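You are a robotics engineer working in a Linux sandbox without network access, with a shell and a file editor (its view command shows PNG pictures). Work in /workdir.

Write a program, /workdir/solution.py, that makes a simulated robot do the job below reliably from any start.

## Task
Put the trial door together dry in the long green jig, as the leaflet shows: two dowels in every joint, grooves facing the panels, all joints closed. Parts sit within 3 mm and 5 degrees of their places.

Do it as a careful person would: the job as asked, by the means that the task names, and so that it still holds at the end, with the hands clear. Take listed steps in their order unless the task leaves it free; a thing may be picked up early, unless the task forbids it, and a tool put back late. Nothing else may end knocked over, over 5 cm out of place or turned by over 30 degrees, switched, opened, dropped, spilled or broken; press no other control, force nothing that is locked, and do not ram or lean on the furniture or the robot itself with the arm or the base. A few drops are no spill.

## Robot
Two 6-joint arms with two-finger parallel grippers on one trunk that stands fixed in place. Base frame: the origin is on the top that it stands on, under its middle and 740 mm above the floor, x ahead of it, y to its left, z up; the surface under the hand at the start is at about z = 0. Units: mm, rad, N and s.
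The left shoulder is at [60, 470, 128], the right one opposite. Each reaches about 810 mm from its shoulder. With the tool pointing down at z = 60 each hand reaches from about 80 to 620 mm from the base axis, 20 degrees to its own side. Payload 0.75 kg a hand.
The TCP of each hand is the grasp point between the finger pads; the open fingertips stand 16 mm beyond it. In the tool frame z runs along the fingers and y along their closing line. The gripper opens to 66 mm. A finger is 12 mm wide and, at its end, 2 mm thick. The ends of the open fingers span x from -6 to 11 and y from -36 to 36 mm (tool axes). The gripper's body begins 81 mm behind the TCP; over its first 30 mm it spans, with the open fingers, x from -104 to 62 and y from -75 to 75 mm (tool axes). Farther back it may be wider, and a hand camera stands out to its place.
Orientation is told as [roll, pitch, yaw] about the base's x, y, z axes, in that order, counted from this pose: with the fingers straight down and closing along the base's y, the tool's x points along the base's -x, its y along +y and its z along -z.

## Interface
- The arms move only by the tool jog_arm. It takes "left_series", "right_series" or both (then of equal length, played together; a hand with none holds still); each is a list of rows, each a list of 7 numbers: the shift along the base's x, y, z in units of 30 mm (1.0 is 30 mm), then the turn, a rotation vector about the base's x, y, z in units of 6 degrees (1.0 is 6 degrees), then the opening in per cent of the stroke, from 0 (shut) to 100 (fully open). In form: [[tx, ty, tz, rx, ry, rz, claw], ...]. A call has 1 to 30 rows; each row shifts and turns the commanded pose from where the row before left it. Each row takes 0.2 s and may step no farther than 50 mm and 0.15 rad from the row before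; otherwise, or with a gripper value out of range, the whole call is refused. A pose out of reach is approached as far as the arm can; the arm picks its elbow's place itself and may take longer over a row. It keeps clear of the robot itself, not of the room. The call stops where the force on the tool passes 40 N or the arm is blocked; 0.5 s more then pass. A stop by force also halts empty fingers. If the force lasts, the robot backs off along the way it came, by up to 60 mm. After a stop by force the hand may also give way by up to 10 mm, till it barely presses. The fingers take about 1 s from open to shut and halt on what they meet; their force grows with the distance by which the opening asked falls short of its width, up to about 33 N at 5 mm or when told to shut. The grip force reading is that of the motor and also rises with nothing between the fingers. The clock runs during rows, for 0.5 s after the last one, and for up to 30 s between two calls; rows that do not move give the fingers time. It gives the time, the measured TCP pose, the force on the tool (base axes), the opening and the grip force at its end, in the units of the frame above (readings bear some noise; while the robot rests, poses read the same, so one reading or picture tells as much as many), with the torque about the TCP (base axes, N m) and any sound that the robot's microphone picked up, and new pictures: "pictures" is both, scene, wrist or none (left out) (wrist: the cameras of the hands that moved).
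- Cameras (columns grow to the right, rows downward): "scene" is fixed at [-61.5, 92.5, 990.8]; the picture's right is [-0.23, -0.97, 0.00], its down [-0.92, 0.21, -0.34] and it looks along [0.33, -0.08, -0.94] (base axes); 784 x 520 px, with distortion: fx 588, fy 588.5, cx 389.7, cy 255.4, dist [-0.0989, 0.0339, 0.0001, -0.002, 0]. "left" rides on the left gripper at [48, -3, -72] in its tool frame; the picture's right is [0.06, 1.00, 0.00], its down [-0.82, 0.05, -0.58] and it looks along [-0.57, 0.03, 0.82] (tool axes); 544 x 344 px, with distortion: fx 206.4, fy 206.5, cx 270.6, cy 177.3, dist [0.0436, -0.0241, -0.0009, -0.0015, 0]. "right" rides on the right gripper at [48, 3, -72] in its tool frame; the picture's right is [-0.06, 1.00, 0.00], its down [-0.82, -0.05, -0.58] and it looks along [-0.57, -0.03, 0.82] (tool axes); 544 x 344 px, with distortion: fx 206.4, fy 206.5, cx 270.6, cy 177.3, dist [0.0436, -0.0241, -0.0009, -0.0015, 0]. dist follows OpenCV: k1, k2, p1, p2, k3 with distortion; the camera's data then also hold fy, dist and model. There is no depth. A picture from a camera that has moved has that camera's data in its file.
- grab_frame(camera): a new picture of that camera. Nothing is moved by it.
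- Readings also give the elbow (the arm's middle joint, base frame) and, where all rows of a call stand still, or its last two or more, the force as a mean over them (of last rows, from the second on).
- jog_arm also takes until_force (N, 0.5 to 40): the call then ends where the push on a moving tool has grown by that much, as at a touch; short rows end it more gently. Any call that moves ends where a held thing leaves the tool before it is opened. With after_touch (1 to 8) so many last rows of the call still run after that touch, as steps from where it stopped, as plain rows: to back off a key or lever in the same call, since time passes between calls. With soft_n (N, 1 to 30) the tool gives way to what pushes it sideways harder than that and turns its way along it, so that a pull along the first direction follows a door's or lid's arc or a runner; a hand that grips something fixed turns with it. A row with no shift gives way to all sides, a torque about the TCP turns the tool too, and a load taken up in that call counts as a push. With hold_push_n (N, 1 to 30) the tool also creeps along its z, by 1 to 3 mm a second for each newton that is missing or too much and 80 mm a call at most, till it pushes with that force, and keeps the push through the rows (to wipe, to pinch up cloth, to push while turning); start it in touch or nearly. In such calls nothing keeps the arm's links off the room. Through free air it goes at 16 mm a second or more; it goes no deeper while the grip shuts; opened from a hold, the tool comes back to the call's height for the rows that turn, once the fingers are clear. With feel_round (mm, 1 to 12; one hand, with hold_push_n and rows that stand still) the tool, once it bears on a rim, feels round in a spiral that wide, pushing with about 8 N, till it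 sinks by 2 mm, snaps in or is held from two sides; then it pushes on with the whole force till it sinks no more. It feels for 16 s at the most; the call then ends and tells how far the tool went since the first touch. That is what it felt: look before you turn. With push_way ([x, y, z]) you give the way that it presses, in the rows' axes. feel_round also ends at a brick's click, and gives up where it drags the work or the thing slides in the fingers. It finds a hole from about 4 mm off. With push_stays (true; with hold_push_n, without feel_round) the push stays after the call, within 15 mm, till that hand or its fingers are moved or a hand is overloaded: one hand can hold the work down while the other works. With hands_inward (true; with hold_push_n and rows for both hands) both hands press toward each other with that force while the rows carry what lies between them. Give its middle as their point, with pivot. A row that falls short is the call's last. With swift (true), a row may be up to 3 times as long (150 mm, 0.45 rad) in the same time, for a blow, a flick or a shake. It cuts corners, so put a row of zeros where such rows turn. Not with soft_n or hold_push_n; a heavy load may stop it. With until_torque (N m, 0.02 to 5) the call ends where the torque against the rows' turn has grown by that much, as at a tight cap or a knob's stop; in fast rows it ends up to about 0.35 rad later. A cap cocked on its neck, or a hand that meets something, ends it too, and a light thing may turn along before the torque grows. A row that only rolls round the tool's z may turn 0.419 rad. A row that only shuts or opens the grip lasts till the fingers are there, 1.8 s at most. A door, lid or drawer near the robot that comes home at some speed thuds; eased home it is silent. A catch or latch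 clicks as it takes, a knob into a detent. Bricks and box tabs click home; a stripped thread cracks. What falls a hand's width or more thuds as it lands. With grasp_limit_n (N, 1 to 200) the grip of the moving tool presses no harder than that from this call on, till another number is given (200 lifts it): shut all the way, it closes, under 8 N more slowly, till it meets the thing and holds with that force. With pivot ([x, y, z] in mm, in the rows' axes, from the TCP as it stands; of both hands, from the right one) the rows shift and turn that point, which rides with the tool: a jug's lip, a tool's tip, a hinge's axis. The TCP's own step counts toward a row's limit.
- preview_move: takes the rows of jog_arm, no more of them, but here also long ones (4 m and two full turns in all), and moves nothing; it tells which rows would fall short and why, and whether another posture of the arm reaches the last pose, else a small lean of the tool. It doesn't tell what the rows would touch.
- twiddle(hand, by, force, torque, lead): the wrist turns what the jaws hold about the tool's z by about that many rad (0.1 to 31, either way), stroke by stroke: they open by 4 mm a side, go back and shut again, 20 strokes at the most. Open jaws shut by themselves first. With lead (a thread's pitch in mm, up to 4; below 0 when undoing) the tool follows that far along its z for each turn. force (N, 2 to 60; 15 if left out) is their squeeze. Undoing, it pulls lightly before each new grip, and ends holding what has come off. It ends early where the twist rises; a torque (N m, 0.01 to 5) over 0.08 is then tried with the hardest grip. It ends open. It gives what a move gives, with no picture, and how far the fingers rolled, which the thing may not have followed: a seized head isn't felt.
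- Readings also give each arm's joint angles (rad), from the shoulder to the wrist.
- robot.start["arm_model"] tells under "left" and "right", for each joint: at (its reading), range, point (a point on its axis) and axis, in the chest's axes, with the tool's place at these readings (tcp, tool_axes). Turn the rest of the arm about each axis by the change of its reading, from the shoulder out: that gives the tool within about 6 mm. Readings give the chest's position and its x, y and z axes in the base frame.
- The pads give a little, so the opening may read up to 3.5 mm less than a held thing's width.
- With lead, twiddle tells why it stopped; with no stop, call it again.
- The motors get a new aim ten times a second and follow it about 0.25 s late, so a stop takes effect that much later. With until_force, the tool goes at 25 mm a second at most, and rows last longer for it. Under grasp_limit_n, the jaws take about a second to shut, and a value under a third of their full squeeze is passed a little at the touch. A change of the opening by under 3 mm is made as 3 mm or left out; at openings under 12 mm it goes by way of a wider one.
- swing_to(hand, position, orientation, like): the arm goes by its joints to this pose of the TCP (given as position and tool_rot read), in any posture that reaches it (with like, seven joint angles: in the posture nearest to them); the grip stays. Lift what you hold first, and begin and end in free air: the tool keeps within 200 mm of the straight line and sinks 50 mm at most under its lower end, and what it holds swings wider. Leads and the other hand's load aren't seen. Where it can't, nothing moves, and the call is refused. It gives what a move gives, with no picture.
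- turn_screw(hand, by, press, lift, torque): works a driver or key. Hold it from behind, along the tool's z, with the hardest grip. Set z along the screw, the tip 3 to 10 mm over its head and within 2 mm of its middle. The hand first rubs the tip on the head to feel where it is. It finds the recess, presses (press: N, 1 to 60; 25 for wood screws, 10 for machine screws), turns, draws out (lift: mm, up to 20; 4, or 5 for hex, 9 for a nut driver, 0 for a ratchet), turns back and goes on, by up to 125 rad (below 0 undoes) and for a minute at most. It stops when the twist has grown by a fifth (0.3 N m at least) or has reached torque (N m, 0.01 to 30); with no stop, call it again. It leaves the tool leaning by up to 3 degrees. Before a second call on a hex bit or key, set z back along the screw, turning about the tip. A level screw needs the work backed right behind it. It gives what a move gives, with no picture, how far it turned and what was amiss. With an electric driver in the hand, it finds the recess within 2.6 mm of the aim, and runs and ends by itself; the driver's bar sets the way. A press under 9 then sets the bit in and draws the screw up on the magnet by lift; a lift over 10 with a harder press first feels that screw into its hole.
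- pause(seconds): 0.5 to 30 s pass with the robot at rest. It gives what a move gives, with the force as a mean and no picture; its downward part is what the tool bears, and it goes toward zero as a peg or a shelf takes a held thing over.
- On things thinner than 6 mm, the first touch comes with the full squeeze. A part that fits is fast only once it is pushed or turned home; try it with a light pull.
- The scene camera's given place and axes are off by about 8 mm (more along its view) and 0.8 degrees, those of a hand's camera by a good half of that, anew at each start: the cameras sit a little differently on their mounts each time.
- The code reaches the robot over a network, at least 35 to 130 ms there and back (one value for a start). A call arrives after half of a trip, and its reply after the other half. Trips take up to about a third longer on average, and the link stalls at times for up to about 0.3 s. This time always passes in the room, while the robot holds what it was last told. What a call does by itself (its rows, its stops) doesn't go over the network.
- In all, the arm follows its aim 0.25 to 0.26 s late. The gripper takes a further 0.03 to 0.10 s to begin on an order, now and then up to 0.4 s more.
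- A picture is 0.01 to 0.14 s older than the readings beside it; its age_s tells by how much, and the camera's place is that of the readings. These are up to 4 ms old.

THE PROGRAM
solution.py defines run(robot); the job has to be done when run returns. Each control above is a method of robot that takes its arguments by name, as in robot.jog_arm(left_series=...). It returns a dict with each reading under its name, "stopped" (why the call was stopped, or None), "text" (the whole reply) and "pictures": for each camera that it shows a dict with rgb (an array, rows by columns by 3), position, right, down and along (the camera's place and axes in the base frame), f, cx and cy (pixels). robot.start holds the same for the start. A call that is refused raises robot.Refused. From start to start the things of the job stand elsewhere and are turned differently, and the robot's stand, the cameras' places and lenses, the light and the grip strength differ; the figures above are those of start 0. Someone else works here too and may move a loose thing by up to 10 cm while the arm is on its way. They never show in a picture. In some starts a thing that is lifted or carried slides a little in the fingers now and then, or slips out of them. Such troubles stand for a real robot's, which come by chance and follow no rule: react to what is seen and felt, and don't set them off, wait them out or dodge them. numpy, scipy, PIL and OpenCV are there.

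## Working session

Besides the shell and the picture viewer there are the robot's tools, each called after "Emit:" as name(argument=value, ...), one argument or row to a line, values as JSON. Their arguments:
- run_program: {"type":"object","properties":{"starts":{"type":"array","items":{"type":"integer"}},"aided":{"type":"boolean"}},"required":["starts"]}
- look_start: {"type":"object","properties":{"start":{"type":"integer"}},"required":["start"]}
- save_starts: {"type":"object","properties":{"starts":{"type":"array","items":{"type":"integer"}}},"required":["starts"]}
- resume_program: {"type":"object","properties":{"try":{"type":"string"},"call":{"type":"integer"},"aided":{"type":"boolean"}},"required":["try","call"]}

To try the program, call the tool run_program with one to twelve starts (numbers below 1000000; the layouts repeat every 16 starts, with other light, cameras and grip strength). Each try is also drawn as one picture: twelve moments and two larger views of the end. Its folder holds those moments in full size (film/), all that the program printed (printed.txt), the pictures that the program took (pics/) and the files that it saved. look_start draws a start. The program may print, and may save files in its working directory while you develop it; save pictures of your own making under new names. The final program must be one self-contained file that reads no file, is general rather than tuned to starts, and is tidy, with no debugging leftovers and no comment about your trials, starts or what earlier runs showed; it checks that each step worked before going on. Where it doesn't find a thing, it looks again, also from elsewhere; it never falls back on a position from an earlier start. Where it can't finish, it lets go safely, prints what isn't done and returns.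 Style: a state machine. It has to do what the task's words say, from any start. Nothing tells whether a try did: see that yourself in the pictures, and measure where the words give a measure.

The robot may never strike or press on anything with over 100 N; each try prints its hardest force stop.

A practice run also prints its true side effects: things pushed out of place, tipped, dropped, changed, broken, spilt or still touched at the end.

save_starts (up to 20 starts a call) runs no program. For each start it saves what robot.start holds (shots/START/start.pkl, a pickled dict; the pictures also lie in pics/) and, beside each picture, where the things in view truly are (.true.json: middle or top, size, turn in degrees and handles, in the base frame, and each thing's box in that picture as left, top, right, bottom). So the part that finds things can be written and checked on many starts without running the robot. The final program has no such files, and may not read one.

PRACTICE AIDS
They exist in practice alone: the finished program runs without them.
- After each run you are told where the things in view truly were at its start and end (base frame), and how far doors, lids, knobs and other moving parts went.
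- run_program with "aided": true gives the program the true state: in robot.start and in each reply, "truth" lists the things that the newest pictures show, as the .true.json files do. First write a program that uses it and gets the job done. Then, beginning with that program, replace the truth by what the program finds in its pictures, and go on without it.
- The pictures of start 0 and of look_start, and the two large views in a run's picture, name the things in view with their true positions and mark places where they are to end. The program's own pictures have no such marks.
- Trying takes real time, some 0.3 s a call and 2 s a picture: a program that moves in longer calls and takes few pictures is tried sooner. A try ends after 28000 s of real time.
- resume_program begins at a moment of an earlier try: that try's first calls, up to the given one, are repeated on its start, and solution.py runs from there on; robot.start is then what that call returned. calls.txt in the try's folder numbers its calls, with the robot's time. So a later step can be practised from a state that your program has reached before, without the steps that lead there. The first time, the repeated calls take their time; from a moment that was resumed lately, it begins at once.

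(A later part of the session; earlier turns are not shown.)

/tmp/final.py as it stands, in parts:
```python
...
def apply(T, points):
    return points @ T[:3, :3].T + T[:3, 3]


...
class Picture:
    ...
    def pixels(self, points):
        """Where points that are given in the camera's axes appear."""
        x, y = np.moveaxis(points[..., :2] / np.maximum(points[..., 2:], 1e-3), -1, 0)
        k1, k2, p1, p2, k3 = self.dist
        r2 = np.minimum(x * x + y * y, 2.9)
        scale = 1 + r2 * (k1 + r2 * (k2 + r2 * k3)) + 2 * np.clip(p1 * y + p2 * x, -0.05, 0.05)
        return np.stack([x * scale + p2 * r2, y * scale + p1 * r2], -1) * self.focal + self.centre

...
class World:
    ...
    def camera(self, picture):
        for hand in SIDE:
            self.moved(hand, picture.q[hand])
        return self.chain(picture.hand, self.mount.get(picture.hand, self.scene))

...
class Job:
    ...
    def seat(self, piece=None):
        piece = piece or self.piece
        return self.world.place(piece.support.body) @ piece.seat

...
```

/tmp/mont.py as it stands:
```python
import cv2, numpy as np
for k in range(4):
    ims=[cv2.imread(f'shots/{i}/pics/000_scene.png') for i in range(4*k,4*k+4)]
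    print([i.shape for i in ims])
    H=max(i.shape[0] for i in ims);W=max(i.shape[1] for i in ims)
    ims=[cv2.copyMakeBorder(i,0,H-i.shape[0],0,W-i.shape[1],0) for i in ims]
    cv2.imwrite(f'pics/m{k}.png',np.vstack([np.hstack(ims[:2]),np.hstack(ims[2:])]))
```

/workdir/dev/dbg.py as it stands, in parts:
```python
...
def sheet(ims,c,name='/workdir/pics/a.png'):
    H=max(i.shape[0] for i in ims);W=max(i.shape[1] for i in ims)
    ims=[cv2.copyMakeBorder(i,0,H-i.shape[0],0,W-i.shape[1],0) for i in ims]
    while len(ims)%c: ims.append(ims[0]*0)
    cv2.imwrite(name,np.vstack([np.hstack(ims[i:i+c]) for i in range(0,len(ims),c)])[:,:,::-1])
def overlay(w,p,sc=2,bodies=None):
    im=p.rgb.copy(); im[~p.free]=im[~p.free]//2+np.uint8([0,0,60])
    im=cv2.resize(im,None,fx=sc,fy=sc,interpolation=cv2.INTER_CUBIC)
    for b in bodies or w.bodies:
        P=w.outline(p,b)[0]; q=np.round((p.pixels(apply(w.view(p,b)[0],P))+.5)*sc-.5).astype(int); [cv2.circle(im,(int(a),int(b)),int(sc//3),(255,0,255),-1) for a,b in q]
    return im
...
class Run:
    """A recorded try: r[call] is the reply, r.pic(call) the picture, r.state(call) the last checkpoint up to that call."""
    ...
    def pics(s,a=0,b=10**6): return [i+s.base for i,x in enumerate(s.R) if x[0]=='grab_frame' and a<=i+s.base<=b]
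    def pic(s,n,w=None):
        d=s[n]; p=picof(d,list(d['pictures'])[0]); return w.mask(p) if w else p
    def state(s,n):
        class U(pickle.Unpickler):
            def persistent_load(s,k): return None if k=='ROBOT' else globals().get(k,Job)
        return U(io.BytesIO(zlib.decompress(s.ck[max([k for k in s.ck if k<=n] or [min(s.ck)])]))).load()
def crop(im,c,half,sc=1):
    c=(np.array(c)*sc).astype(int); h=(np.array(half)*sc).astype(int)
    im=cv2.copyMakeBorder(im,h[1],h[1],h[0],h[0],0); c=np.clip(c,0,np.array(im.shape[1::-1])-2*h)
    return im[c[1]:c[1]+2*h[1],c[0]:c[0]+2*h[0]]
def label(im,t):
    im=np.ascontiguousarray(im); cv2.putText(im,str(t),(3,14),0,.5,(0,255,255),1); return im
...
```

```bash
cd /workdir && dev/lr 066_start96 780 1000 170 | head -230
```

```text
[780] look [0.8 0.77 0. 0.72 0.79 0.93]
[780] look door 0.93
[780] RESULT dowel in the muntin [ 0.11 0.01 0.23 -0.02 0.16 -0. ] 0.93 0.4
[780] ## choose dowel in the muntin t=1818
[780] grip left 11 0 18 4.3 40
[780] grip left 11 0 21 4.2 46
[780] ## reach dowel in the muntin t=1818
[784] look [0.91 0.85]
[784] look part 0.95
[784] ## grasp dowel in the muntin t=1832
[788] width 4.6 25.3
[788] ## hoist dowel in the muntin t=1839
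[791] look [0.91 0.81]
[791] look load 0.95
[791] held 55 [ 0. 0.39 -0.03 -0.34 0.04 0. ]
[791] ## carry dowel in the muntin t=1843
[793] watch right 250 45 72 12
[797] look [0.67 0.78 0. 0.9 0.85]
[797] look load 0.79
[797] held [ 0.1 -0.09 -0.23 -0.47 -0.08 0. ]
[797] ## poise dowel in the muntin t=1859
[798] nudge [ 0. -0.05 2.52 0.09 0.19 0.04]
[799] nudge [-0.5 0.69 -1.28 0.53 0.47 -0.34]
[800] nudge [-0.89 -0.4 -0. 0.34 0.47 -0.4 ]
[801] nudge [ 0.01 0.21 -0. 0.45 0.31 -0.33]
[803] wider 118.0 5 0.86
[803] look [0.65 0.78 0. 0.9 0.86]
[803] look load 0.75
[803] align [ 0.03 0.59 -0. 0.44 0.39 -0.24]
[804] nudge [ 0.25 -0.31 1.99 0.22 0.43 0.41]
[805] nudge [-0.18 -0.37 0.76 0.26 0.53 0.08]
[807] look [0.6 0.78 0. 0.92 0.87]
[807] look load 0.87
[807] align [-0.31 -0.39 0.7 0.26 0.58 0.09]
[807] ## lower dowel in the muntin t=1869
[808] lower [ 1.27 -1.13 17.16 0.64 0.53 0.15] [-3.59 7.38 -2.93]
[809] lower () [ 2.34 -0.99 7.31 1.84 1.21 0.14] [-5.8 10.04 -4.26]
[809] ## push dowel in the muntin t=1873
[811] ## release dowel in the muntin t=1876
[813] ## press dowel in the muntin t=1880
[816] look [0.8 0.84]
[816] over left -12.6 [-0.51 -0.67 21.64] [-2.24 4.77 -0.87]
[818] touch left -12.6 13.2 [-0.73 -0.91 23.15]
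[819] press 10 [0.8 1.1] l [ 1.5 -1.11 7.36] [-5. 10. -4.]
[820] press 10 [0.8 1.1] l [-0.06 -0.42 -0.24] [ 4. -7. 12.]
[821] press 14 [0.8 1.1] l [-0.8 0.08 -0.69] [ 2. -5. 17.]
[822] press 18 [0.8 1.1] l [-1.13 0.28 -0.86] [-3. 4. 16.]
[824] left at [-0.88 0.18 -0.33] 13.2
[827] ## check dowel in the muntin t=1922
[829] look [0.67 0.8 0. 0.77 0.9 0.77]
[829] look door 0.77
[829] RESULT dowel in the muntin [-0.27 0.22 -0.04 -0.35 -0.43 -0. ] 0.77 -1.6
[829] ## choose dowel in the muntin t=1922
[829] grip right 11 0 0 4.7 59
[829] ## reach dowel in the right stile t=1922
[832] look [0.9 0.59]
[832] look part 0.77
[832] ## grasp dowel in the right stile t=1935
[839] width 4.6 24.9
[839] ## hoist dowel in the right stile t=1946
[842] look [0.9 0.64]
[842] look load 0.67
[842] held 55 [-0.09 1.81 -0.46 0.49 0.1 0. ]
[842] ## carry dowel in the right stile t=1950
[844] watch left 250 45 72 12
[848] wider 118.0 25 0.96
[848] look [0.78 0.78 0. 0.88 0.96]
[848] look load 0.81
[848] held [-0.16 1.55 -0.39 0.33 0.15 0. ]
[848] ## poise dowel in the right stile t=1964
[849] nudge [ 0.56 -0.45 0.6 -1.22 0.54 -0.07]
[850] nudge [-0.77 0.05 0.26 -1.12 0.89 -0.01]
[851] nudge [ 0.69 -0.06 1.5 -0.87 0.79 -0.08]
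[852] nudge [ 0.71 0.07 1.45 -0.87 0.78 -0.08]
[853] nudge [ 0.41 -0.04 1.02 -0.88 0.88 -0.08]
[855] look [0.79 0.79 0. 0.9 0.95]
[855] look load 0.95
[855] align [ 0.22 -0.18 1.45 -0.86 0.88 -0.02]
[855] ## lower dowel in the right stile t=1973
[856] lower [ 0.3 0.41 20.03 -1.13 1.05 0.03] [-2.68 -3.86 2.08]
[857] lower () [ 1.5 0.64 17.45 -1.36 1.26 -0.1 ] [-1.21 -1.39 4.67]
[857] ## push dowel in the right stile t=1978
[859] ## release dowel in the right stile t=1980
[861] ## press dowel in the right stile t=1984
[864] look [0.85 0.78]
[864] over right -12.6 [ 1.33 -1.96 24.04] [5.73 7.76 2.9 ]
[867] touch right -12.6 12.5 [ 0.11 -0.28 22.06]
[868] press 10 [0.8 1.1] r [ 0.1 1. 14.05] [0. 0. 1.]
[869] press 10 [0.8 1.1] r [0.06 0.66 7.01] [1. 1. 6.]
[870] press 10 [0.8 1.1] r [-0.49 0.48 6.7 ] [ 2. 5. 15.]
[871] press 14 [0.8 1.1] r [-0.12 -0.39 6.47] [-1. 0. 13.]
[872] press 18 [0.8 1.1] r [-0.32 -0.38 5.8 ] [ 3. 4. 19.]
[873] press 21 [0.8 1.1] r [-0.05 -0.42 4.84] [ 1. 2. 17.]
[874] press 24 [0.8 1.1] r [-0.12 -0.37 3.86] [ 1. 2. 20.]
[875] press 27 [0.8 1.1] r [-0.22 -0.09 1.43] [-1. 1. 21.]
[876] press 27 [0.8 1.1] r [ 0.24 0.03 -6.44] [ 1. 2. 20.]
[877] left at [ 0.02 0.08 -6.64] 12.5
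[880] TROUBLE press the fingers have come off the part
[880] ## revisit dowel in the right stile t=2060
[880] ## check dowel in the right stile t=2060
[882] wider 42.0 25 0.71
[882] wider 118.0 5 0.76
[882] look [0.7 0.75 0. 0.71 0.76 0.27]
[882] look door 0.27
[882] RESULT dowel in the right stile [-0.17 -0.61 14.88 0.12 -0.26 -0.01] 0.27 -4.5
[882] ## press dowel in the right stile t=2060
[885] look [0.84 0.8 ]
[885] over right -11.1 [ 0.88 1.18 25.29] [5.88 7.46 3.07]
[887] touch right -11.1 12.9 [-0.41 -0. 21.74]
[888] press 10 [0.8 1.1] r [ 0.87 -0.04 12.73] [-0. 0. 1.]
[889] press 10 [0.8 1.1] r [0.49 0.41 3.65] [0. 1. 2.]
[890] press 10 [0.8 1.1] r [ 1.01 -0.49 -5.33] [2. 2. 3.]
[891] left at [ 1.15 -0.52 -5.47] 12.9
[894] TROUBLE press the fingers have come off the part
[894] ## revisit dowel in the right stile t=2096
[894] ## check dowel in the right stile t=2096
[896] wider 42.0 25 0.9
[896] look [0.75 0.79 0. 0.9 0.81 0.4 ]
[896] look door 0.4
[896] RESULT dowel in the right stile [-0.39 -0.68 14.97 -0.05 -0.51 -0.02] 0.4 -4.4
[896] ## press dowel in the right stile t=2096
[899] look [0.89 0.78]
[899] over right -14.1 [ 0.41 -1.1 24.86] [5.91 7.16 3.11]
[901] touch right -14.1 13.5 [ 0.08 1.54 19.44]
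[902] press 10 [0.8 1.1] r [ 0.15 -0.7 9.44] [1. 1. 1.]
[903] press 10 [0.8 1.1] r [ 0.33 -0.92 -0.79] [-1. -1. -0.]
[904] press 14 [0.8 1.1] r [-0.6 0.48 -6.24] [ 4. 5. 15.]
[905] left at [-0.68 0.62 -6.15] 13.5
[908] TROUBLE press the fingers have come off the part
[908] ## revisit dowel in the right stile t=2131
[908] ## check dowel in the right stile t=2131
[910] wider 42.0 25 0.84
[910] wider 118.0 5 0.83
[910] look [0.76 0.8 0. 0.84 0.83 0.52]
[910] look door 0.52
[910] RESULT dowel in the right stile [-0.53 -0.74 15.02 -0.19 -0.55 -0.03] 0.52 -5.0
[910] ## press dowel in the right stile t=2131
[913] look [0.87 0.84]
[913] over right -12.6 [ 1.01 -0.08 25.3 ] [5.56 7.33 3.37]
[915] touch right -12.6 13.5 [ 0.06 -0.1 21.59]
[916] press 10 [0.8 1.1] r [ 0.97 0.02 12.45] [2. 3. 3.]
[917] press 10 [0.8 1.1] r [-0.58 -0.36 2.92] [-1. -2. -0.]
[918] press 14 [0.8 1.1] r [ 0.83 1.15 -6.45] [ 2. 2. 10.]
[919] left at [ 0.69 0.88 -6.46] 13.5
[922] TROUBLE press the fingers have come off the part
[922] ## revisit dowel in the right stile t=2167
[922] ## check dowel in the right stile t=2167
[924] look [0.77 0.77 0. 0.88 0.82 0.43]
[924] look door 0.43
[924] RESULT dowel in the right stile [-0.6 -0.72 15. -0.17 -0.66 -0.04] 0.43 -4.5
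[924] ## press dowel in the right stile t=2167
[927] look [0.89 0.78]
[927] over right -12.6 [ 0.39 -0.05 24.73] [6.02 7.7 3.15]
[929] touch right -12.6 13.2 [-1.57 0.28 21.65]
[930] press 10 [0.8 1.1] r [ 0.55 0.1 11.58] [-2. -2. -1.]
[931] press 10 [0.8 1.1] r [1.75 0.06 2.56] [-0. 0. 2.]
[932] press 14 [0.8 1.1] r [ 0.77 0.42 -6.54] [ 3. 4. 12.]
[933] left at [ 0.72 0.35 -6.5 ] 13.2
[936] TROUBLE press the fingers have come off the part
[936] ## revisit dowel in the right stile t=2203
[936] ## check dowel in the right stile t=2203
[938] wider 118.0 5 0.76
[938] look [0.76 0.8 0. 0.94 0.76 0.54]
[938] look door 0.54
[938] RESULT dowel in the right stile [-0.62 -0.62 15.08 -0.32 -0.65 -0.04] 0.54 -4.2
[938] ## press dowel in the right stile t=2203
[941] look [0.9 0.75]
[941] over right -11.1 [ 0.87 -0.91 24.69] [5.99 7.12 3.26]
[945] touch right -11.1 13.2 [ 0.18 -0.54 22.95]
[946] press 10 [0.8 1.1] r [ 0.06 0.16 12.15] [-2. -3. -1.]
[947] press 10 [0.8 1.1] r [ 0.76 -0.08 1.33] [-2. -3. -1.]
[948] press 14 [0.8 1.1] r [ 0.05 1.06 -6.79] [ 4. 5. 13.]
[949] left at [-0.06 0.92 -6.66] 13.2
[952] TROUBLE press the fingers have come off the part
[952] ## revisit dowel in the right stile t=2242
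[952] ## check dowel in the right stile t=2242
[954] wider 42.0 25 0.86
[954] look [0.77 0.79 0. 0.86 0.77 0.52]
[954] look door 0.52
[954] RESULT dowel in the right stile [-0.65 -0.57 14.97 -0.17 -0.78 -0.04] 0.52 -4.2
[954] ## press dowel in the right stile t=2242
[957] look [0.86 0.78]
[957] over right -14.1 [-0.11 -1.01 25.56] [5.96 7.38 2.85]
[959] touch right -14.1 13.5 [ 1.01 0.68 18.36]
[960] press 10 [0.8 1.1] r [ 0.46 -0.38 8.44] [0. 0. 1.]
[961] press 10 [0.8 1.1] r [-0.39 -0.47 -1.46] [-1. -1. -0.]
[962] press 14 [0.8 1.1] r [-1.14 0.05 -6.18] [-2. -0. 11.]
[963] left at [-1.37 -0.07 -6.01] 13.5
[966] TROUBLE press the fingers have come off the part
[966] ## revisit dowel in the right stile t=2278
[966] ## check dowel in the right stile t=2278
[968] wider 42.0 25 0.83
[968] look [0.73 0.82 0. 0.83 0.62 0.56]
[968] look door 0.56
[968] RESULT dowel in the right stile [-0.68 -0.67 15.05 -0.37 -0.71 -0.05] 0.56 -4.4
[968] ## give_up dowel in the right stile t=2278
[968] ## withdraw dowel in the right stile t=2278
[968] ## retire dowel in the right stile t=2278
[971] ## report dowel in the right stile t=2295
[971] real 2729.7439634799957
```

```bash
cd /workdir && cat dev/dbg.py dev/mont.py; ls runs/066_start96/pics | wc -l; ls runs/066_start96/pics | tail -5
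```

```text
import sys,pickle,glob,time
import os
if os.path.exists("/workdir/pics/a.png"): os.remove("/workdir/pics/a.png")
exec(''.join(open(f).read() for f in sorted(glob.glob('/workdir/src/[a-z]_*.py'))))
np.set_printoptions(precision=2,suppress=True,linewidth=200)
def toolof(d,h): return pose(d[h+'_position'],Rotation.from_euler('xyz',d[h+'_tool_rot']).as_matrix()@TOOL_DOWN)
def picof(d,c):
    return Picture(c,d['pictures'][c],d)
def worldof(d):
    return World(picof(d,'scene').told,{h:inv(toolof(d,h))@picof(d,h).told for h in SIDE},{h:read_posture(d,h) for h in SIDE})
def sheet(ims,c,name='/workdir/pics/a.png'):
    H=max(i.shape[0] for i in ims);W=max(i.shape[1] for i in ims)
    ims=[cv2.copyMakeBorder(i,0,H-i.shape[0],0,W-i.shape[1],0) for i in ims]
    while len(ims)%c: ims.append(ims[0]*0)
    cv2.imwrite(name,np.vstack([np.hstack(ims[i:i+c]) for i in range(0,len(ims),c)])[:,:,::-1])
def overlay(w,p,sc=2,bodies=None):
    im=p.rgb.copy(); im[~p.free]=im[~p.free]//2+np.uint8([0,0,60])
    im=cv2.resize(im,None,fx=sc,fy=sc,interpolation=cv2.INTER_CUBIC)
    for b in bodies or w.bodies:
        P=w.outline(p,b)[0]; q=np.round((p.pixels(apply(w.view(p,b)[0],P))+.5)*sc-.5).astype(int); [cv2.circle(im,(int(a),int(b)),int(sc//3),(255,0,255),-1) for a,b in q]
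    return im
def loadrec(run):
    R=pickle.load(open(f'/workdir/runs/{run}/rec.pkl','rb')); out=[]; last=None
    for n,k,r in R:
        if 'time_s' in r: last=r
        d=dict(last); d.update(call=n,args=k,text=r['text'],pictures={c:dict(p,rgb=cv2.imdecode(p['rgb'],1)) for c,p in r['pictures'].items()}); out.append(d)
    return out
def extra(t): return [l for l in t.split('\n') if not l.startswith(('left_','right_','chest','time_s')) and 'joints allow' not in l]
import io,zlib
def fmt(T): return '%s %s'%(np.round(T[:3,3],1),np.round(Rotation.from_matrix(T[:3,:3]).as_euler('xyz',degrees=True),2))
def fd(d): return np.round(np.r_[d[:3],d[3:]/DEG],2)
def unpack(run,name):
    return pickle.loads(b''.join(open(f,'rb').read() for f in sorted(glob.glob(f'/workdir/runs/{run}/{name}.*'))))
class Run:
    """A recorded try: r[call] is the reply, r.pic(call) the picture, r.state(call) the last checkpoint up to that call."""
    def __init__(s,name):
        s.R=unpack(name,'rec'); s.base,s.ck=unpack(name,'ck')
    def __getitem__(s,n):
        i=n-s.base; c,k,r=s.R[i]; last=next(x[2] for x in s.R[i::-1] if 'time_s' in x[2])
        return dict(last,call=c,args=k,text=r['text'],pictures={c:dict(p,rgb=cv2.imdecode(p['rgb'],1)) for c,p in r['pictures'].items()})
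    def pics(s,a=0,b=10**6): return [i+s.base for i,x in enumerate(s.R) if x[0]=='grab_frame' and a<=i+s.base<=b]
    def pic(s,n,w=None):
        d=s[n]; p=picof(d,list(d['pictures'])[0]); return w.mask(p) if w else p
    def state(s,n):
        class U(pickle.Unpickler):
            def persistent_load(s,k): return None if k=='ROBOT' else globals().get(k,Job)
        return U(io.BytesIO(zlib.decompress(s.ck[max([k for k in s.ck if k<=n] or [min(s.ck)])]))).load()
def crop(im,c,half,sc=1):
    c=(np.array(c)*sc).astype(int); h=(np.array(half)*sc).astype(int)
    im=cv2.copyMakeBorder(im,h[1],h[1],h[0],h[0],0); c=np.clip(c,0,np.array(im.shape[1::-1])-2*h)
    return im[c[1]:c[1]+2*h[1],c[0]:c[0]+2*h[0]]
def label(im,t):
    im=np.ascontiguousarray(im); cv2.putText(im,str(t),(3,14),0,.5,(0,255,255),1); return im
note=lambda a,b:b
wider=lambda a,b,c:c
Body.share=1.0
import sys, cv2, numpy as np, glob
# mont.py out cols scale files...
out,cols,sc=sys.argv[1],int(sys.argv[2]),float(sys.argv[3])
ims=[]
for f in sys.argv[4:]:
    im=cv2.imread(f)
    if im.shape[1]!=544: im=cv2.resize(im,(544,344),interpolation=cv2.INTER_AREA)
    im=cv2.resize(im,None,fx=sc,fy=sc,interpolation=cv2.INTER_CUBIC if sc>1 else cv2.INTER_AREA)
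    cv2.putText(im,f.split('/')[-1][:-4],(3,14),0,.45,(0,255,255),1); ims.append(im)
while len(ims)%cols: ims.append(ims[0]*0)
cv2.imwrite(out,np.vstack([np.hstack(ims[i:i+cols]) for i in range(0,len(ims),cols)]))
474
986_left.png
987_right.json
987_right.png
990_right.json
990_right.png
```

```bash
cd /workdir && cat src/c_vision.py
```

```text
# ------------------------------------------------------------------------------------ vision

ALL_ROUND = unit(np.mgrid[-1:2, -1:2, -1:2].reshape(3, -1).T)


def tone(rgb):
    """Brightness and two colour contrasts, as logarithms: light and colour cast only shift them."""
    mix = np.float32([[0.2, 1.5, 0], [0.2, -1.5, 1.5], [0.2, 0, -1.5]])
    return np.log(np.asarray(rgb, np.float32) + 12) @ mix


def sample(image, spots):
    """The image's values at a two-dimensional array of pixel places."""
    return cv2.remap(image, spots.astype(np.float32), None, cv2.INTER_LINEAR, borderMode=cv2.BORDER_REPLICATE)


def rise(change, steps):
    """The part of changes in tone that goes the expected way; where none is expected, any way counts."""
    return np.where(steps.any(-1), (change * steps).sum(-1), norm(change, axis=-1))


class Picture:
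    """A camera's picture, with the arms' postures and openings at that time."""

    def __init__(self, camera, data, reply):
        self.rgb, self.hand = np.ascontiguousarray(data["rgb"]), camera if camera in SIDE else None
        self.q = {hand: read_posture(reply, hand) for hand in SIDE}
        self.opening = {hand: reply[hand + "_grip_width"] for hand in SIDE}
        self.focal = np.array([data["f"], data.get("fy", data["f"])])
        self.centre = np.array([data["cx"], data["cy"]])
        self.dist = np.array(data.get("dist", np.zeros(5)), float)
        axes = np.array([data["right"], data["down"], data["along"]]).T
        self.told = pose(data["position"], Rotation.from_matrix(axes).as_matrix())
        self.sharp = cv2.GaussianBlur(self.rgb.astype(np.float32), (0, 0), 0.6)
        self.tones = {blur: tone(cv2.GaussianBlur(self.sharp, (0, 0), blur)) for blur in (1, 2)}
        self.free = None

    def cover(self, image, hulls):
        """Fills in the outlines of convex sets of points that are given in the camera's axes."""
        for hull in hulls:
            points = hull[hull[:, 2] > 10]
            if len(points):
                cv2.fillConvexPoly(image, cv2.convexHull(np.int32(np.round(self.pixels(points)))), 1)
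        return image

    def shows(self, spots):
        u, v = np.moveaxis(np.round(spots).astype(int), -1, 0)
        return self.free[np.clip(v, 0, self.free.shape[0] - 1), np.clip(u, 0, self.free.shape[1] - 1)]

    def pixels(self, points):
        """Where points that are given in the camera's axes appear."""
        x, y = np.moveaxis(points[..., :2] / np.maximum(points[..., 2:], 1e-3), -1, 0)
        k1, k2, p1, p2, k3 = self.dist
        r2 = np.minimum(x * x + y * y, 2.9)
        scale = 1 + r2 * (k1 + r2 * (k2 + r2 * k3)) + 2 * np.clip(p1 * y + p2 * x, -0.05, 0.05)
        return np.stack([x * scale + p2 * r2, y * scale + p1 * r2], -1) * self.focal + self.centre

    def rays(self, spots):
        matrix = np.diag([*self.focal, 1.0])
        matrix[:2, 2] = self.centre
        flat = cv2.undistortPointsIter(spots.reshape(-1, 1, 2), matrix, self.dist, None, None, (3, 25, 1e-3))
        return np.c_[flat[:, 0], np.ones(len(flat))]

    def contrast(self, spots, normals, steps, blur):
        """How well edges at these places (one row for each guess) show the expected steps in tone."""
        reach = normals * (blur + 0.5)
        change = sample(self.tones[blur], spots + reach) - sample(self.tones[blur], spots - reach)
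        return np.where(self.shows(spots), np.tanh(rise(change, steps) / 0.25), 0.15).mean(-1)

    def find_edges(self, spots, normals, steps, reach):
        """For each spot: how far along its normal the expected edge lies, and whether there is one."""
        offsets = np.arange(-np.ceil(reach) - 1.5, np.ceil(reach) + 1.6, 0.5)
        line = spots[:, None] + normals[:, None] * offsets[:, None]
        along = normals[:, None, ::-1] * (1, -1)
        profile = sum(sample(self.sharp, line + along * k) for k in (-0.8, 0, 0.8)) / 3
        tones = tone(profile)
        step = rise(tones[:, 5:-1] - tones[:, 1:-5], steps[:, None])
        slope = norm(profile[:, 3:-1] - profile[:, 1:-3], axis=2)
        before, here, after = slope[:, :-2], slope[:, 1:-1], slope[:, 2:]
        peak = (here >= before) & (here > after) & (here > 5) & (step > 0.04)
        score = peak * np.minimum(step, 0.25) * np.exp(-0.5 * (offsets[3:-3] / reach) ** 2)
        best = np.arange(len(spots)), score.argmax(1)
        fine = (before - after)[best] / np.minimum((before - 2 * here + after)[best], -1e-6)
        return offsets[3:-3][best[1]] + 0.25 * np.clip(fine, -1, 1), score[best] > 0


class Unknown:
    """Six numbers of the filter's state: a pose, corrected in its own axes, or six joint errors."""

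    def __init__(self, value, first):
        self.value, self.rows = value, slice(first, first + 6)

    def corrected(self, change):
        d = change[self.rows]
        return self.value + d if self.value.ndim == 1 else self.value @ pose(d[:3], rot(d[3:]))


class Body:
    """A thing of the job.  Its place is given in the axes of its bearer: a hand, a body or None for the bench."""

    def __init__(self, shape, place, bearer):
        self.shape, self.place, self.bearer = shape, place, bearer
        self.veiled = 0.0  # a holder may hide it up to this height
        self.share = 1.0  # of its outline, as it was last found in the door


class World:
    """What is known of the things, of the arms' errors and of the cameras' mounts."""

    OFFSET = np.array([1.2, 1.2, 1.2, 3, 3, 3]) * DEG
    DRIFT = np.array([0.06, 0.06, 0.06, 0.1, 0.1, 0.1]) * DEG
    JITTER = np.array([0.035, 0.035, 0.04, 0.06, 0.06, 0.06]) * DEG

    def __init__(self, scene, mounts, postures):
        self.unknowns, self.cov, self.bodies = [], np.zeros((0, 0)), []
        self.random = np.random.default_rng(0)
        self.q = dict(postures)
        self.scene = self.unknown(scene, np.zeros(6))
        self.mount = {h: self.unknown(mounts[h], [4, 4, 6] + [0.3 * DEG] * 3) for h in SIDE}
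        self.errors = {h: [self.unknown(np.zeros(6), spread) for spread in (self.OFFSET, self.DRIFT, self.JITTER)]
                       for h in SIDE}

    def unknown(self, value, spread):
        self.unknowns.append(Unknown(value, len(self.cov)))
        self.cov = np.pad(self.cov, (0, 6))
        self.cov[-6:, -6:] = np.diag(np.square(spread))
        return self.unknowns[-1]

    def add(self, shape, place, spread, bearer=None):
        self.bodies.append(Body(shape, self.unknown(place, spread), bearer))
        return self.bodies[-1]

    def state(self):
        return {u: u.value for u in self.unknowns}, self.cov.copy(), dict(self.q), list(self.bodies)

    def restore(self, state):
        values, cov, q, bodies = state
        self.unknowns, self.cov, self.q, self.bodies = list(values), cov.copy(), dict(q), list(bodies)
        for unknown, value in values.items():
            unknown.value = value

    def best_of(self, fit, options):
        """Tries a fit with each option, keeps the outcome of the one that scores best and tells that score."""
        before, outcomes = self.state(), []
        for option in options:
            outcomes.append((fit(option), self.state()))
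            self.restore(before)
        score, state = max(outcomes, key=lambda outcome: outcome[0])
        self.restore(state)
        return score

    def fade(self, unknown, keep, added):
        self.cov[unknown.rows] *= np.reshape(keep, (-1, 1))
        self.cov[:, unknown.rows] *= keep
        self.cov[unknown.rows, unknown.rows] += added

    def moved(self, hand, q):
        """Takes a new posture of an arm; its small errors change with the way it has gone."""
        if np.array_equal(q, self.q[hand]):
            return
        _, drift, jitter = self.errors[hand]
        change = np.abs(q - self.q[hand])
        for error, spread, keep in ((drift, self.DRIFT, np.exp(-norm(change) / 0.5 - change / 0.05)),
                                    (jitter, self.JITTER, np.exp(-change / 0.001))):
            error.value = error.value * keep
            self.fade(error, keep, np.diag(spread**2 * (1 - keep**2)))
        self.q[hand] = q

    def loosen(self, body, spread, about=(0, 0, 0), keep=1.0):
        """Allows that a body has shifted and turned, in its own axes, about a point of it."""
        A = adjoint(pose(about))
        self.fade(body.place, keep, A @ np.diag(np.square(spread)) @ A.T)

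    def put(self, body, bearer, place, spread, about=(0, 0, 0)):
        """Hands a body over to a new bearer, in whose axes the place is given."""
        body.bearer, body.place.value, body.veiled = bearer, place, 0.0
        self.loosen(body, spread, about, keep=0.0)

    def turn_about(self, body):
        """Gives a body the axes of its twin that is turned half round."""
        body.place.value = body.place.value @ HALF_TURN
        self.fade(body.place, np.array([-1.0, -1, 1, -1, -1, 1]), 0.0)

    def joint_error(self, hand):
        return sum(error.value for error in self.errors[hand])

    def tool(self, hand):
        return forward(hand, self.q[hand] + self.joint_error(hand))[0]

    def place(self, body):
        """The pose of a body or of any other bearer in the base frame."""
        if isinstance(body, Body):
            return self.place(body.bearer) @ body.place.value
        return self.tool(body) if body else np.eye(4)

    def chain(self, bearer, unknown):
        """A pose in the base frame, and its twist for a change of each number of the state."""
        T, A = np.eye(4), np.zeros((6, len(self.cov)))
        if isinstance(bearer, Body):
            T, A = self.chain(bearer.bearer, bearer.place)
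        elif bearer:
            T, axes = forward(bearer, self.q[bearer] + self.joint_error(bearer))
            for error in self.errors[bearer]:
                A[:, error.rows] = axes
        T = T @ unknown.value
        A[:, unknown.rows] = adjoint(T)
        return T, A

    def camera(self, picture):
        for hand in SIDE:
            self.moved(hand, picture.q[hand])
        return self.chain(picture.hand, self.mount.get(picture.hand, self.scene))

    def mask(self, picture):
        """Marks the pixels that the robot does not cover."""
        robot, view = np.zeros(picture.rgb.shape[:2], np.uint8), inv(self.camera(picture)[0])
        for hand, opening in picture.opening.items():
            if hand != picture.hand:
                balls = arm_balls(hand, self.q[hand] + self.joint_error(hand), opening)[:, None]
                picture.cover(robot, apply(view, balls[..., :3]) + balls[..., 3:] * ALL_ROUND)
                continue
            for sign in (1, -1):
                line = picture.pixels(apply(inv(self.mount[hand].value), finger_outline(sign, opening)))
                base, low = line[0] - (0, 6), line[-1] + 3 * (line[-1] - line[-2])
                outline = [base + (sign * 600, 0), base, *line, low, low + (sign * 600, 0)]
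                cv2.fillPoly(robot, [np.int32(np.round(outline))], 1)
        robot[[0, -1]] = robot[:, [0, -1]] = 1
        picture.free = cv2.dilate(robot, cv2.getStructuringElement(cv2.MORPH_ELLIPSE, (7, 7))) == 0
        return picture

    def view(self, picture, body):
        """A body's pose in the camera's axes, and its twist in its own axes for each number of the state."""
        (camera, by_camera), (place, by_place) = self.camera(picture), self.chain(body.bearer, body.place)
        return inv(camera) @ place, adjoint(inv(place)) @ (by_place - by_camera)

    def cast(self, eye, rays):
        """Depth, paint and unsigned normal of what the rays hit."""
        depth = np.where(rays[:, 2] < -1e-3, (eye[2] + 5) / np.maximum(-rays[:, 2], 1e-3), 1e6)
        x, y, _ = (eye + rays * depth[:, None]).T
        paint = np.where((x > 0) & (x < 490) & (np.abs(y) < 480), BENCH, BACKDROP)
        normal = np.tile(Z, (len(rays), 1))
        for body in self.bodies:
            T = self.place(body)
            far, colour, face = body.shape.cast(apply(inv(T), eye), rays @ T[:3, :3])
            hit = far < depth
            depth[hit], paint[hit] = far[hit], colour[hit]
            normal[hit] = 0.3 if body.shape is DOWEL else np.abs(T[:3, face[hit]].T)
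        return depth, paint, normal

    def outline(self, picture, body):
        """The points on a body's edges that should show well, with their normals and steps in tone.

        The step is zero where it cannot be foreseen: at a dowel, before the backdrop, between two upright faces.
        """
        camera, view = self.camera(picture)[0], self.view(picture, body)[0]
        points, ways = body.shape.edges(inv(view)[:3, 3])
        seen = apply(view, points)
        spots = picture.pixels(seen)
        along = picture.pixels(apply(view, points + 0.2 * ways)) - spots
        normals = unit(along)[:, ::-1] * (1, -1)
        rows = np.flatnonzero((seen[:, 2] > 20) & (norm(seen[:, :2], axis=1) < 1.5 * seen[:, 2])
                              & picture.shows(spots))
        rows = rows[self.cast(camera[:3, 3], seen[rows] @ camera[:3, :3].T)[0] > 1 - 0.3 / seen[rows, 2]]
        cells = np.c_[np.round(spots[rows] / (1.5 if body.shape is DOWEL else 2.5)), np.round(ways[rows])]
        rows = rows[np.unique(cells, axis=0, return_index=True)[1]]
        if not len(rows):
            return points[rows], normals[rows], np.zeros((0, 3))
        beside = spots[rows] + normals[rows] * np.array([-2.2, -0.3, 0.3, 2.2])[:, None, None]
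        _, paint, facing = self.cast(camera[:3, 3], picture.rays(beside) @ camera[:3, :3].T)
        looks = np.c_[tone(COLOURS[paint] * (0.55 + 0.45 * facing[:, 2:])), 0.15 * facing[:, :2]]
        paint, changes = paint.reshape(4, -1), np.diff(looks.reshape(4, -1, 5), axis=0)
        before, size, after = norm(changes, axis=2)
        good = (size > 0.12) & (np.maximum(before, after) < 0.6 * size) & (paint != VAGUE).all(0)
        good &= apply(camera, seen[rows])[:, 2] > body.veiled + 3
        steps = changes[1, :, :3]
        foreseen = (norm(steps, axis=1) > 0.12) & ~np.isin(paint[1:3], (BACKDROP, BEECH)).any(0)
        foreseen &= (paint[1:3] != SAGE).all(0) | (paint[1:3] == BENCH).any(0)
        return points[rows[good]], normals[rows[good]], (unit(steps) * foreseen[:, None])[good]

    @staticmethod
    def flow(picture, view, points):
        """Where a body's points appear, and how that changes with a twist of the body."""
        spots = picture.pixels(apply(view, points))
        moved = np.stack([points + 0.01 * e for e in np.eye(3)] + [points + np.cross(1e-4 * e, points)
                                                                   for e in np.eye(3)])
        change = (picture.pixels(apply(view, moved)) - spots) / np.repeat([0.01, 1e-4], 3)[:, None, None]
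        return spots, np.moveaxis(change, 0, -1)

    def search(self, picture, spots, flow, normals, steps, cov):
        """The twist, among those that the filter allows, that lays the outline best on the picture."""
        rows = self.random.permutation(len(spots))[:400]
        spots, flow, normals, steps = spots[rows], flow[rows], normals[rows], steps[rows]
        root = np.linalg.cholesky(cov + 1e-14 * np.eye(6))
        flow = np.float32(flow @ root).reshape(-1, 6).T
        guesses = self.random.normal(size=(2500, 6)) * self.random.uniform(0.2, 1.5, (2500, 1))
        for blur in (2, 2, 2, 1, 1, 1):
            moved = np.float32(spots) + (np.float32(guesses) @ flow).reshape(len(guesses), -1, 2)
            score = picture.contrast(moved, np.float32(normals), steps, blur) - 0.004 * (guesses**2).sum(1)
            best = guesses[np.argsort(-score)[:20]]
            scatter = self.random.normal(size=(300, 20)) @ (best - best.mean(0)) / 8
            guesses = np.vstack([best, best[self.random.integers(0, 6, 300)] + scatter])
        return root @ best[0]

    def refine(self, picture, view, outline, cov, shift, reach):
        """Improves a twist by the edges within reach.  Also tells what they teach, and the share of them that fit."""
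        points, normals, steps = outline
        spots, flow = self.flow(picture, view @ pose(shift[:3], rot(shift[3:])), points)
        offset, found = picture.find_edges(spots, normals, steps, reach)
        J = np.einsum("ni,nik->nk", normals, flow)
        target = offset + J @ shift
        for _ in range(6):
            weight = found / (1 + ((target - J @ shift) / (0.3 * reach)) ** 2) / 0.8**2
            information = J.T @ (J * weight[:, None])
            shift = np.linalg.solve(information + inv(cov), J.T @ (weight * target))
        return shift, information, np.mean(found & (np.abs(target - J @ shift) < 0.8))

    def narrow(self, gain, cov, information):
        self.cov -= gain @ np.linalg.solve(np.eye(6) + information @ cov, information) @ gain.T
        self.cov = (self.cov + self.cov.T) / 2

    def observe(self, picture, body, need=0.5):
        """Fits a body to a picture.  Tells the share of its outline that was found, and the outline's size.

        The filter takes the fit only if that share is as large as needed.
        """
        view, A = self.view(picture, body)
        start = [Unknown(u.value, u.rows.start) for u in self.unknowns]
        gain, shift = self.cov @ A.T, np.zeros(6)
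        cov = A @ gain
        points, normals, steps = self.outline(picture, body)
        if len(points) < 8:
            return 0.0, 0
        slack = adjoint(pose(points.mean(0))) * np.repeat([0.1, 0.001], 3)
        cov += slack @ slack.T
        spots, flow = self.flow(picture, view, points)
        doubt = np.sqrt(np.percentile(np.einsum("nik,kl,nil->n", flow, cov, flow), 80))

        def settle(twist):
            change = gain @ np.linalg.solve(cov, twist)
            for unknown, was in zip(self.unknowns, start):
                unknown.value = was.corrected(change)

        if doubt > 1.3:
            shift = self.search(picture, spots, flow, normals, steps, cov)
        for reach in (3, 2, 1.5):
            if doubt > 1.3 and reach != 2:
                settle(shift)
                points, normals, steps = self.outline(picture, body)
                if len(points) < 8:
                    settle(0 * shift)
                    return 0.0, 0
            shift, information, share = self.refine(picture, view, (points, normals, steps), cov, shift, reach)
        settle(shift * (share >= need))
        if share >= need:
            self.narrow(gain, cov, information)
        return share, len(points)

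    def see_fingers(self, picture):
        """Finds how a camera sits on its hand from the outline of the open fingers."""
        mount, points, ways = self.mount[picture.hand], [], []
        for sign in (1, -1):
            back, ridge, front, rear, low = finger_outline(sign, picture.opening[picture.hand])
            for a, b in (((back + ridge) / 2, ridge), (front, rear), (rear, (rear + low) / 2)):
                points += [a + k * (b - a) for k in np.linspace(0.15, 0.85, 12)]
                ways += [sign * unit(b - a)] * 12
        points, view, A = np.array(points), inv(mount.value), -adjoint(mount.value)
        gain = self.cov[:, mount.rows] @ A.T
        cov = A @ gain[mount.rows] + np.diag(np.repeat([0.1, 0.002], 3) ** 2)
        spots, flow = self.flow(picture, view, points)
        normals = unit(picture.pixels(apply(view, points + ways)) - spots)[:, ::-1] * (-1, 1)
        steps = np.tile(np.float32([1, 0, 0]), (len(points), 1))
        picture.free = np.ones(picture.rgb.shape[:2], bool)
        shift = self.search(picture, spots, flow, normals, steps, cov)
        for reach in (3, 2, 1.5):
            shift, information, share = self.refine(picture, view, (points, normals, steps), cov, shift, reach)
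        if share >= 0.6:
            change = gain @ np.linalg.solve(cov, shift)
            for unknown in self.unknowns:
                unknown.value = unknown.corrected(change)
            self.narrow(gain, cov, information)
```

```bash
cd /workdir && cat > /tmp/v.py <<'EOF'
exec(open('/workdir/dev/dbg.py').read())
r=Run(sys.argv[1]); ims=[]
for n in map(int,sys.argv[2:]):
    j=r.state(n+1); w=j.world; p=r.pic(n,w)
    c=p.pixels(apply(inv(w.camera(p)[0]),apply(j.seat(),25*Z)[None]))[0]
    raw=cv2.resize(p.rgb,None,fx=4,fy=4,interpolation=cv2.INTER_CUBIC)
    ims+=[label(crop(raw,c,(50,50),4),n),crop(overlay(w,p,4),c,(50,50),4)]
sheet(ims,4)
EOF
python3 - <<'EOF'
exec(open('/workdir/dev/dbg.py').read())
r=Run('066_start96'); print([(n,list(r[n]['pictures'])) for n in r.pics(850,915)])
EOF
python3 /tmp/v.py 066_start96 854 855 864 881 882 895
```

```text
[(854, ['left']), (855, ['right']), (864, ['right']), (881, ['left']), (882, ['right']), (885, ['right']), (895, ['left']), (896, ['right']), (899, ['right']), (909, ['left']), (910, ['right']), (913, ['right'])]
```

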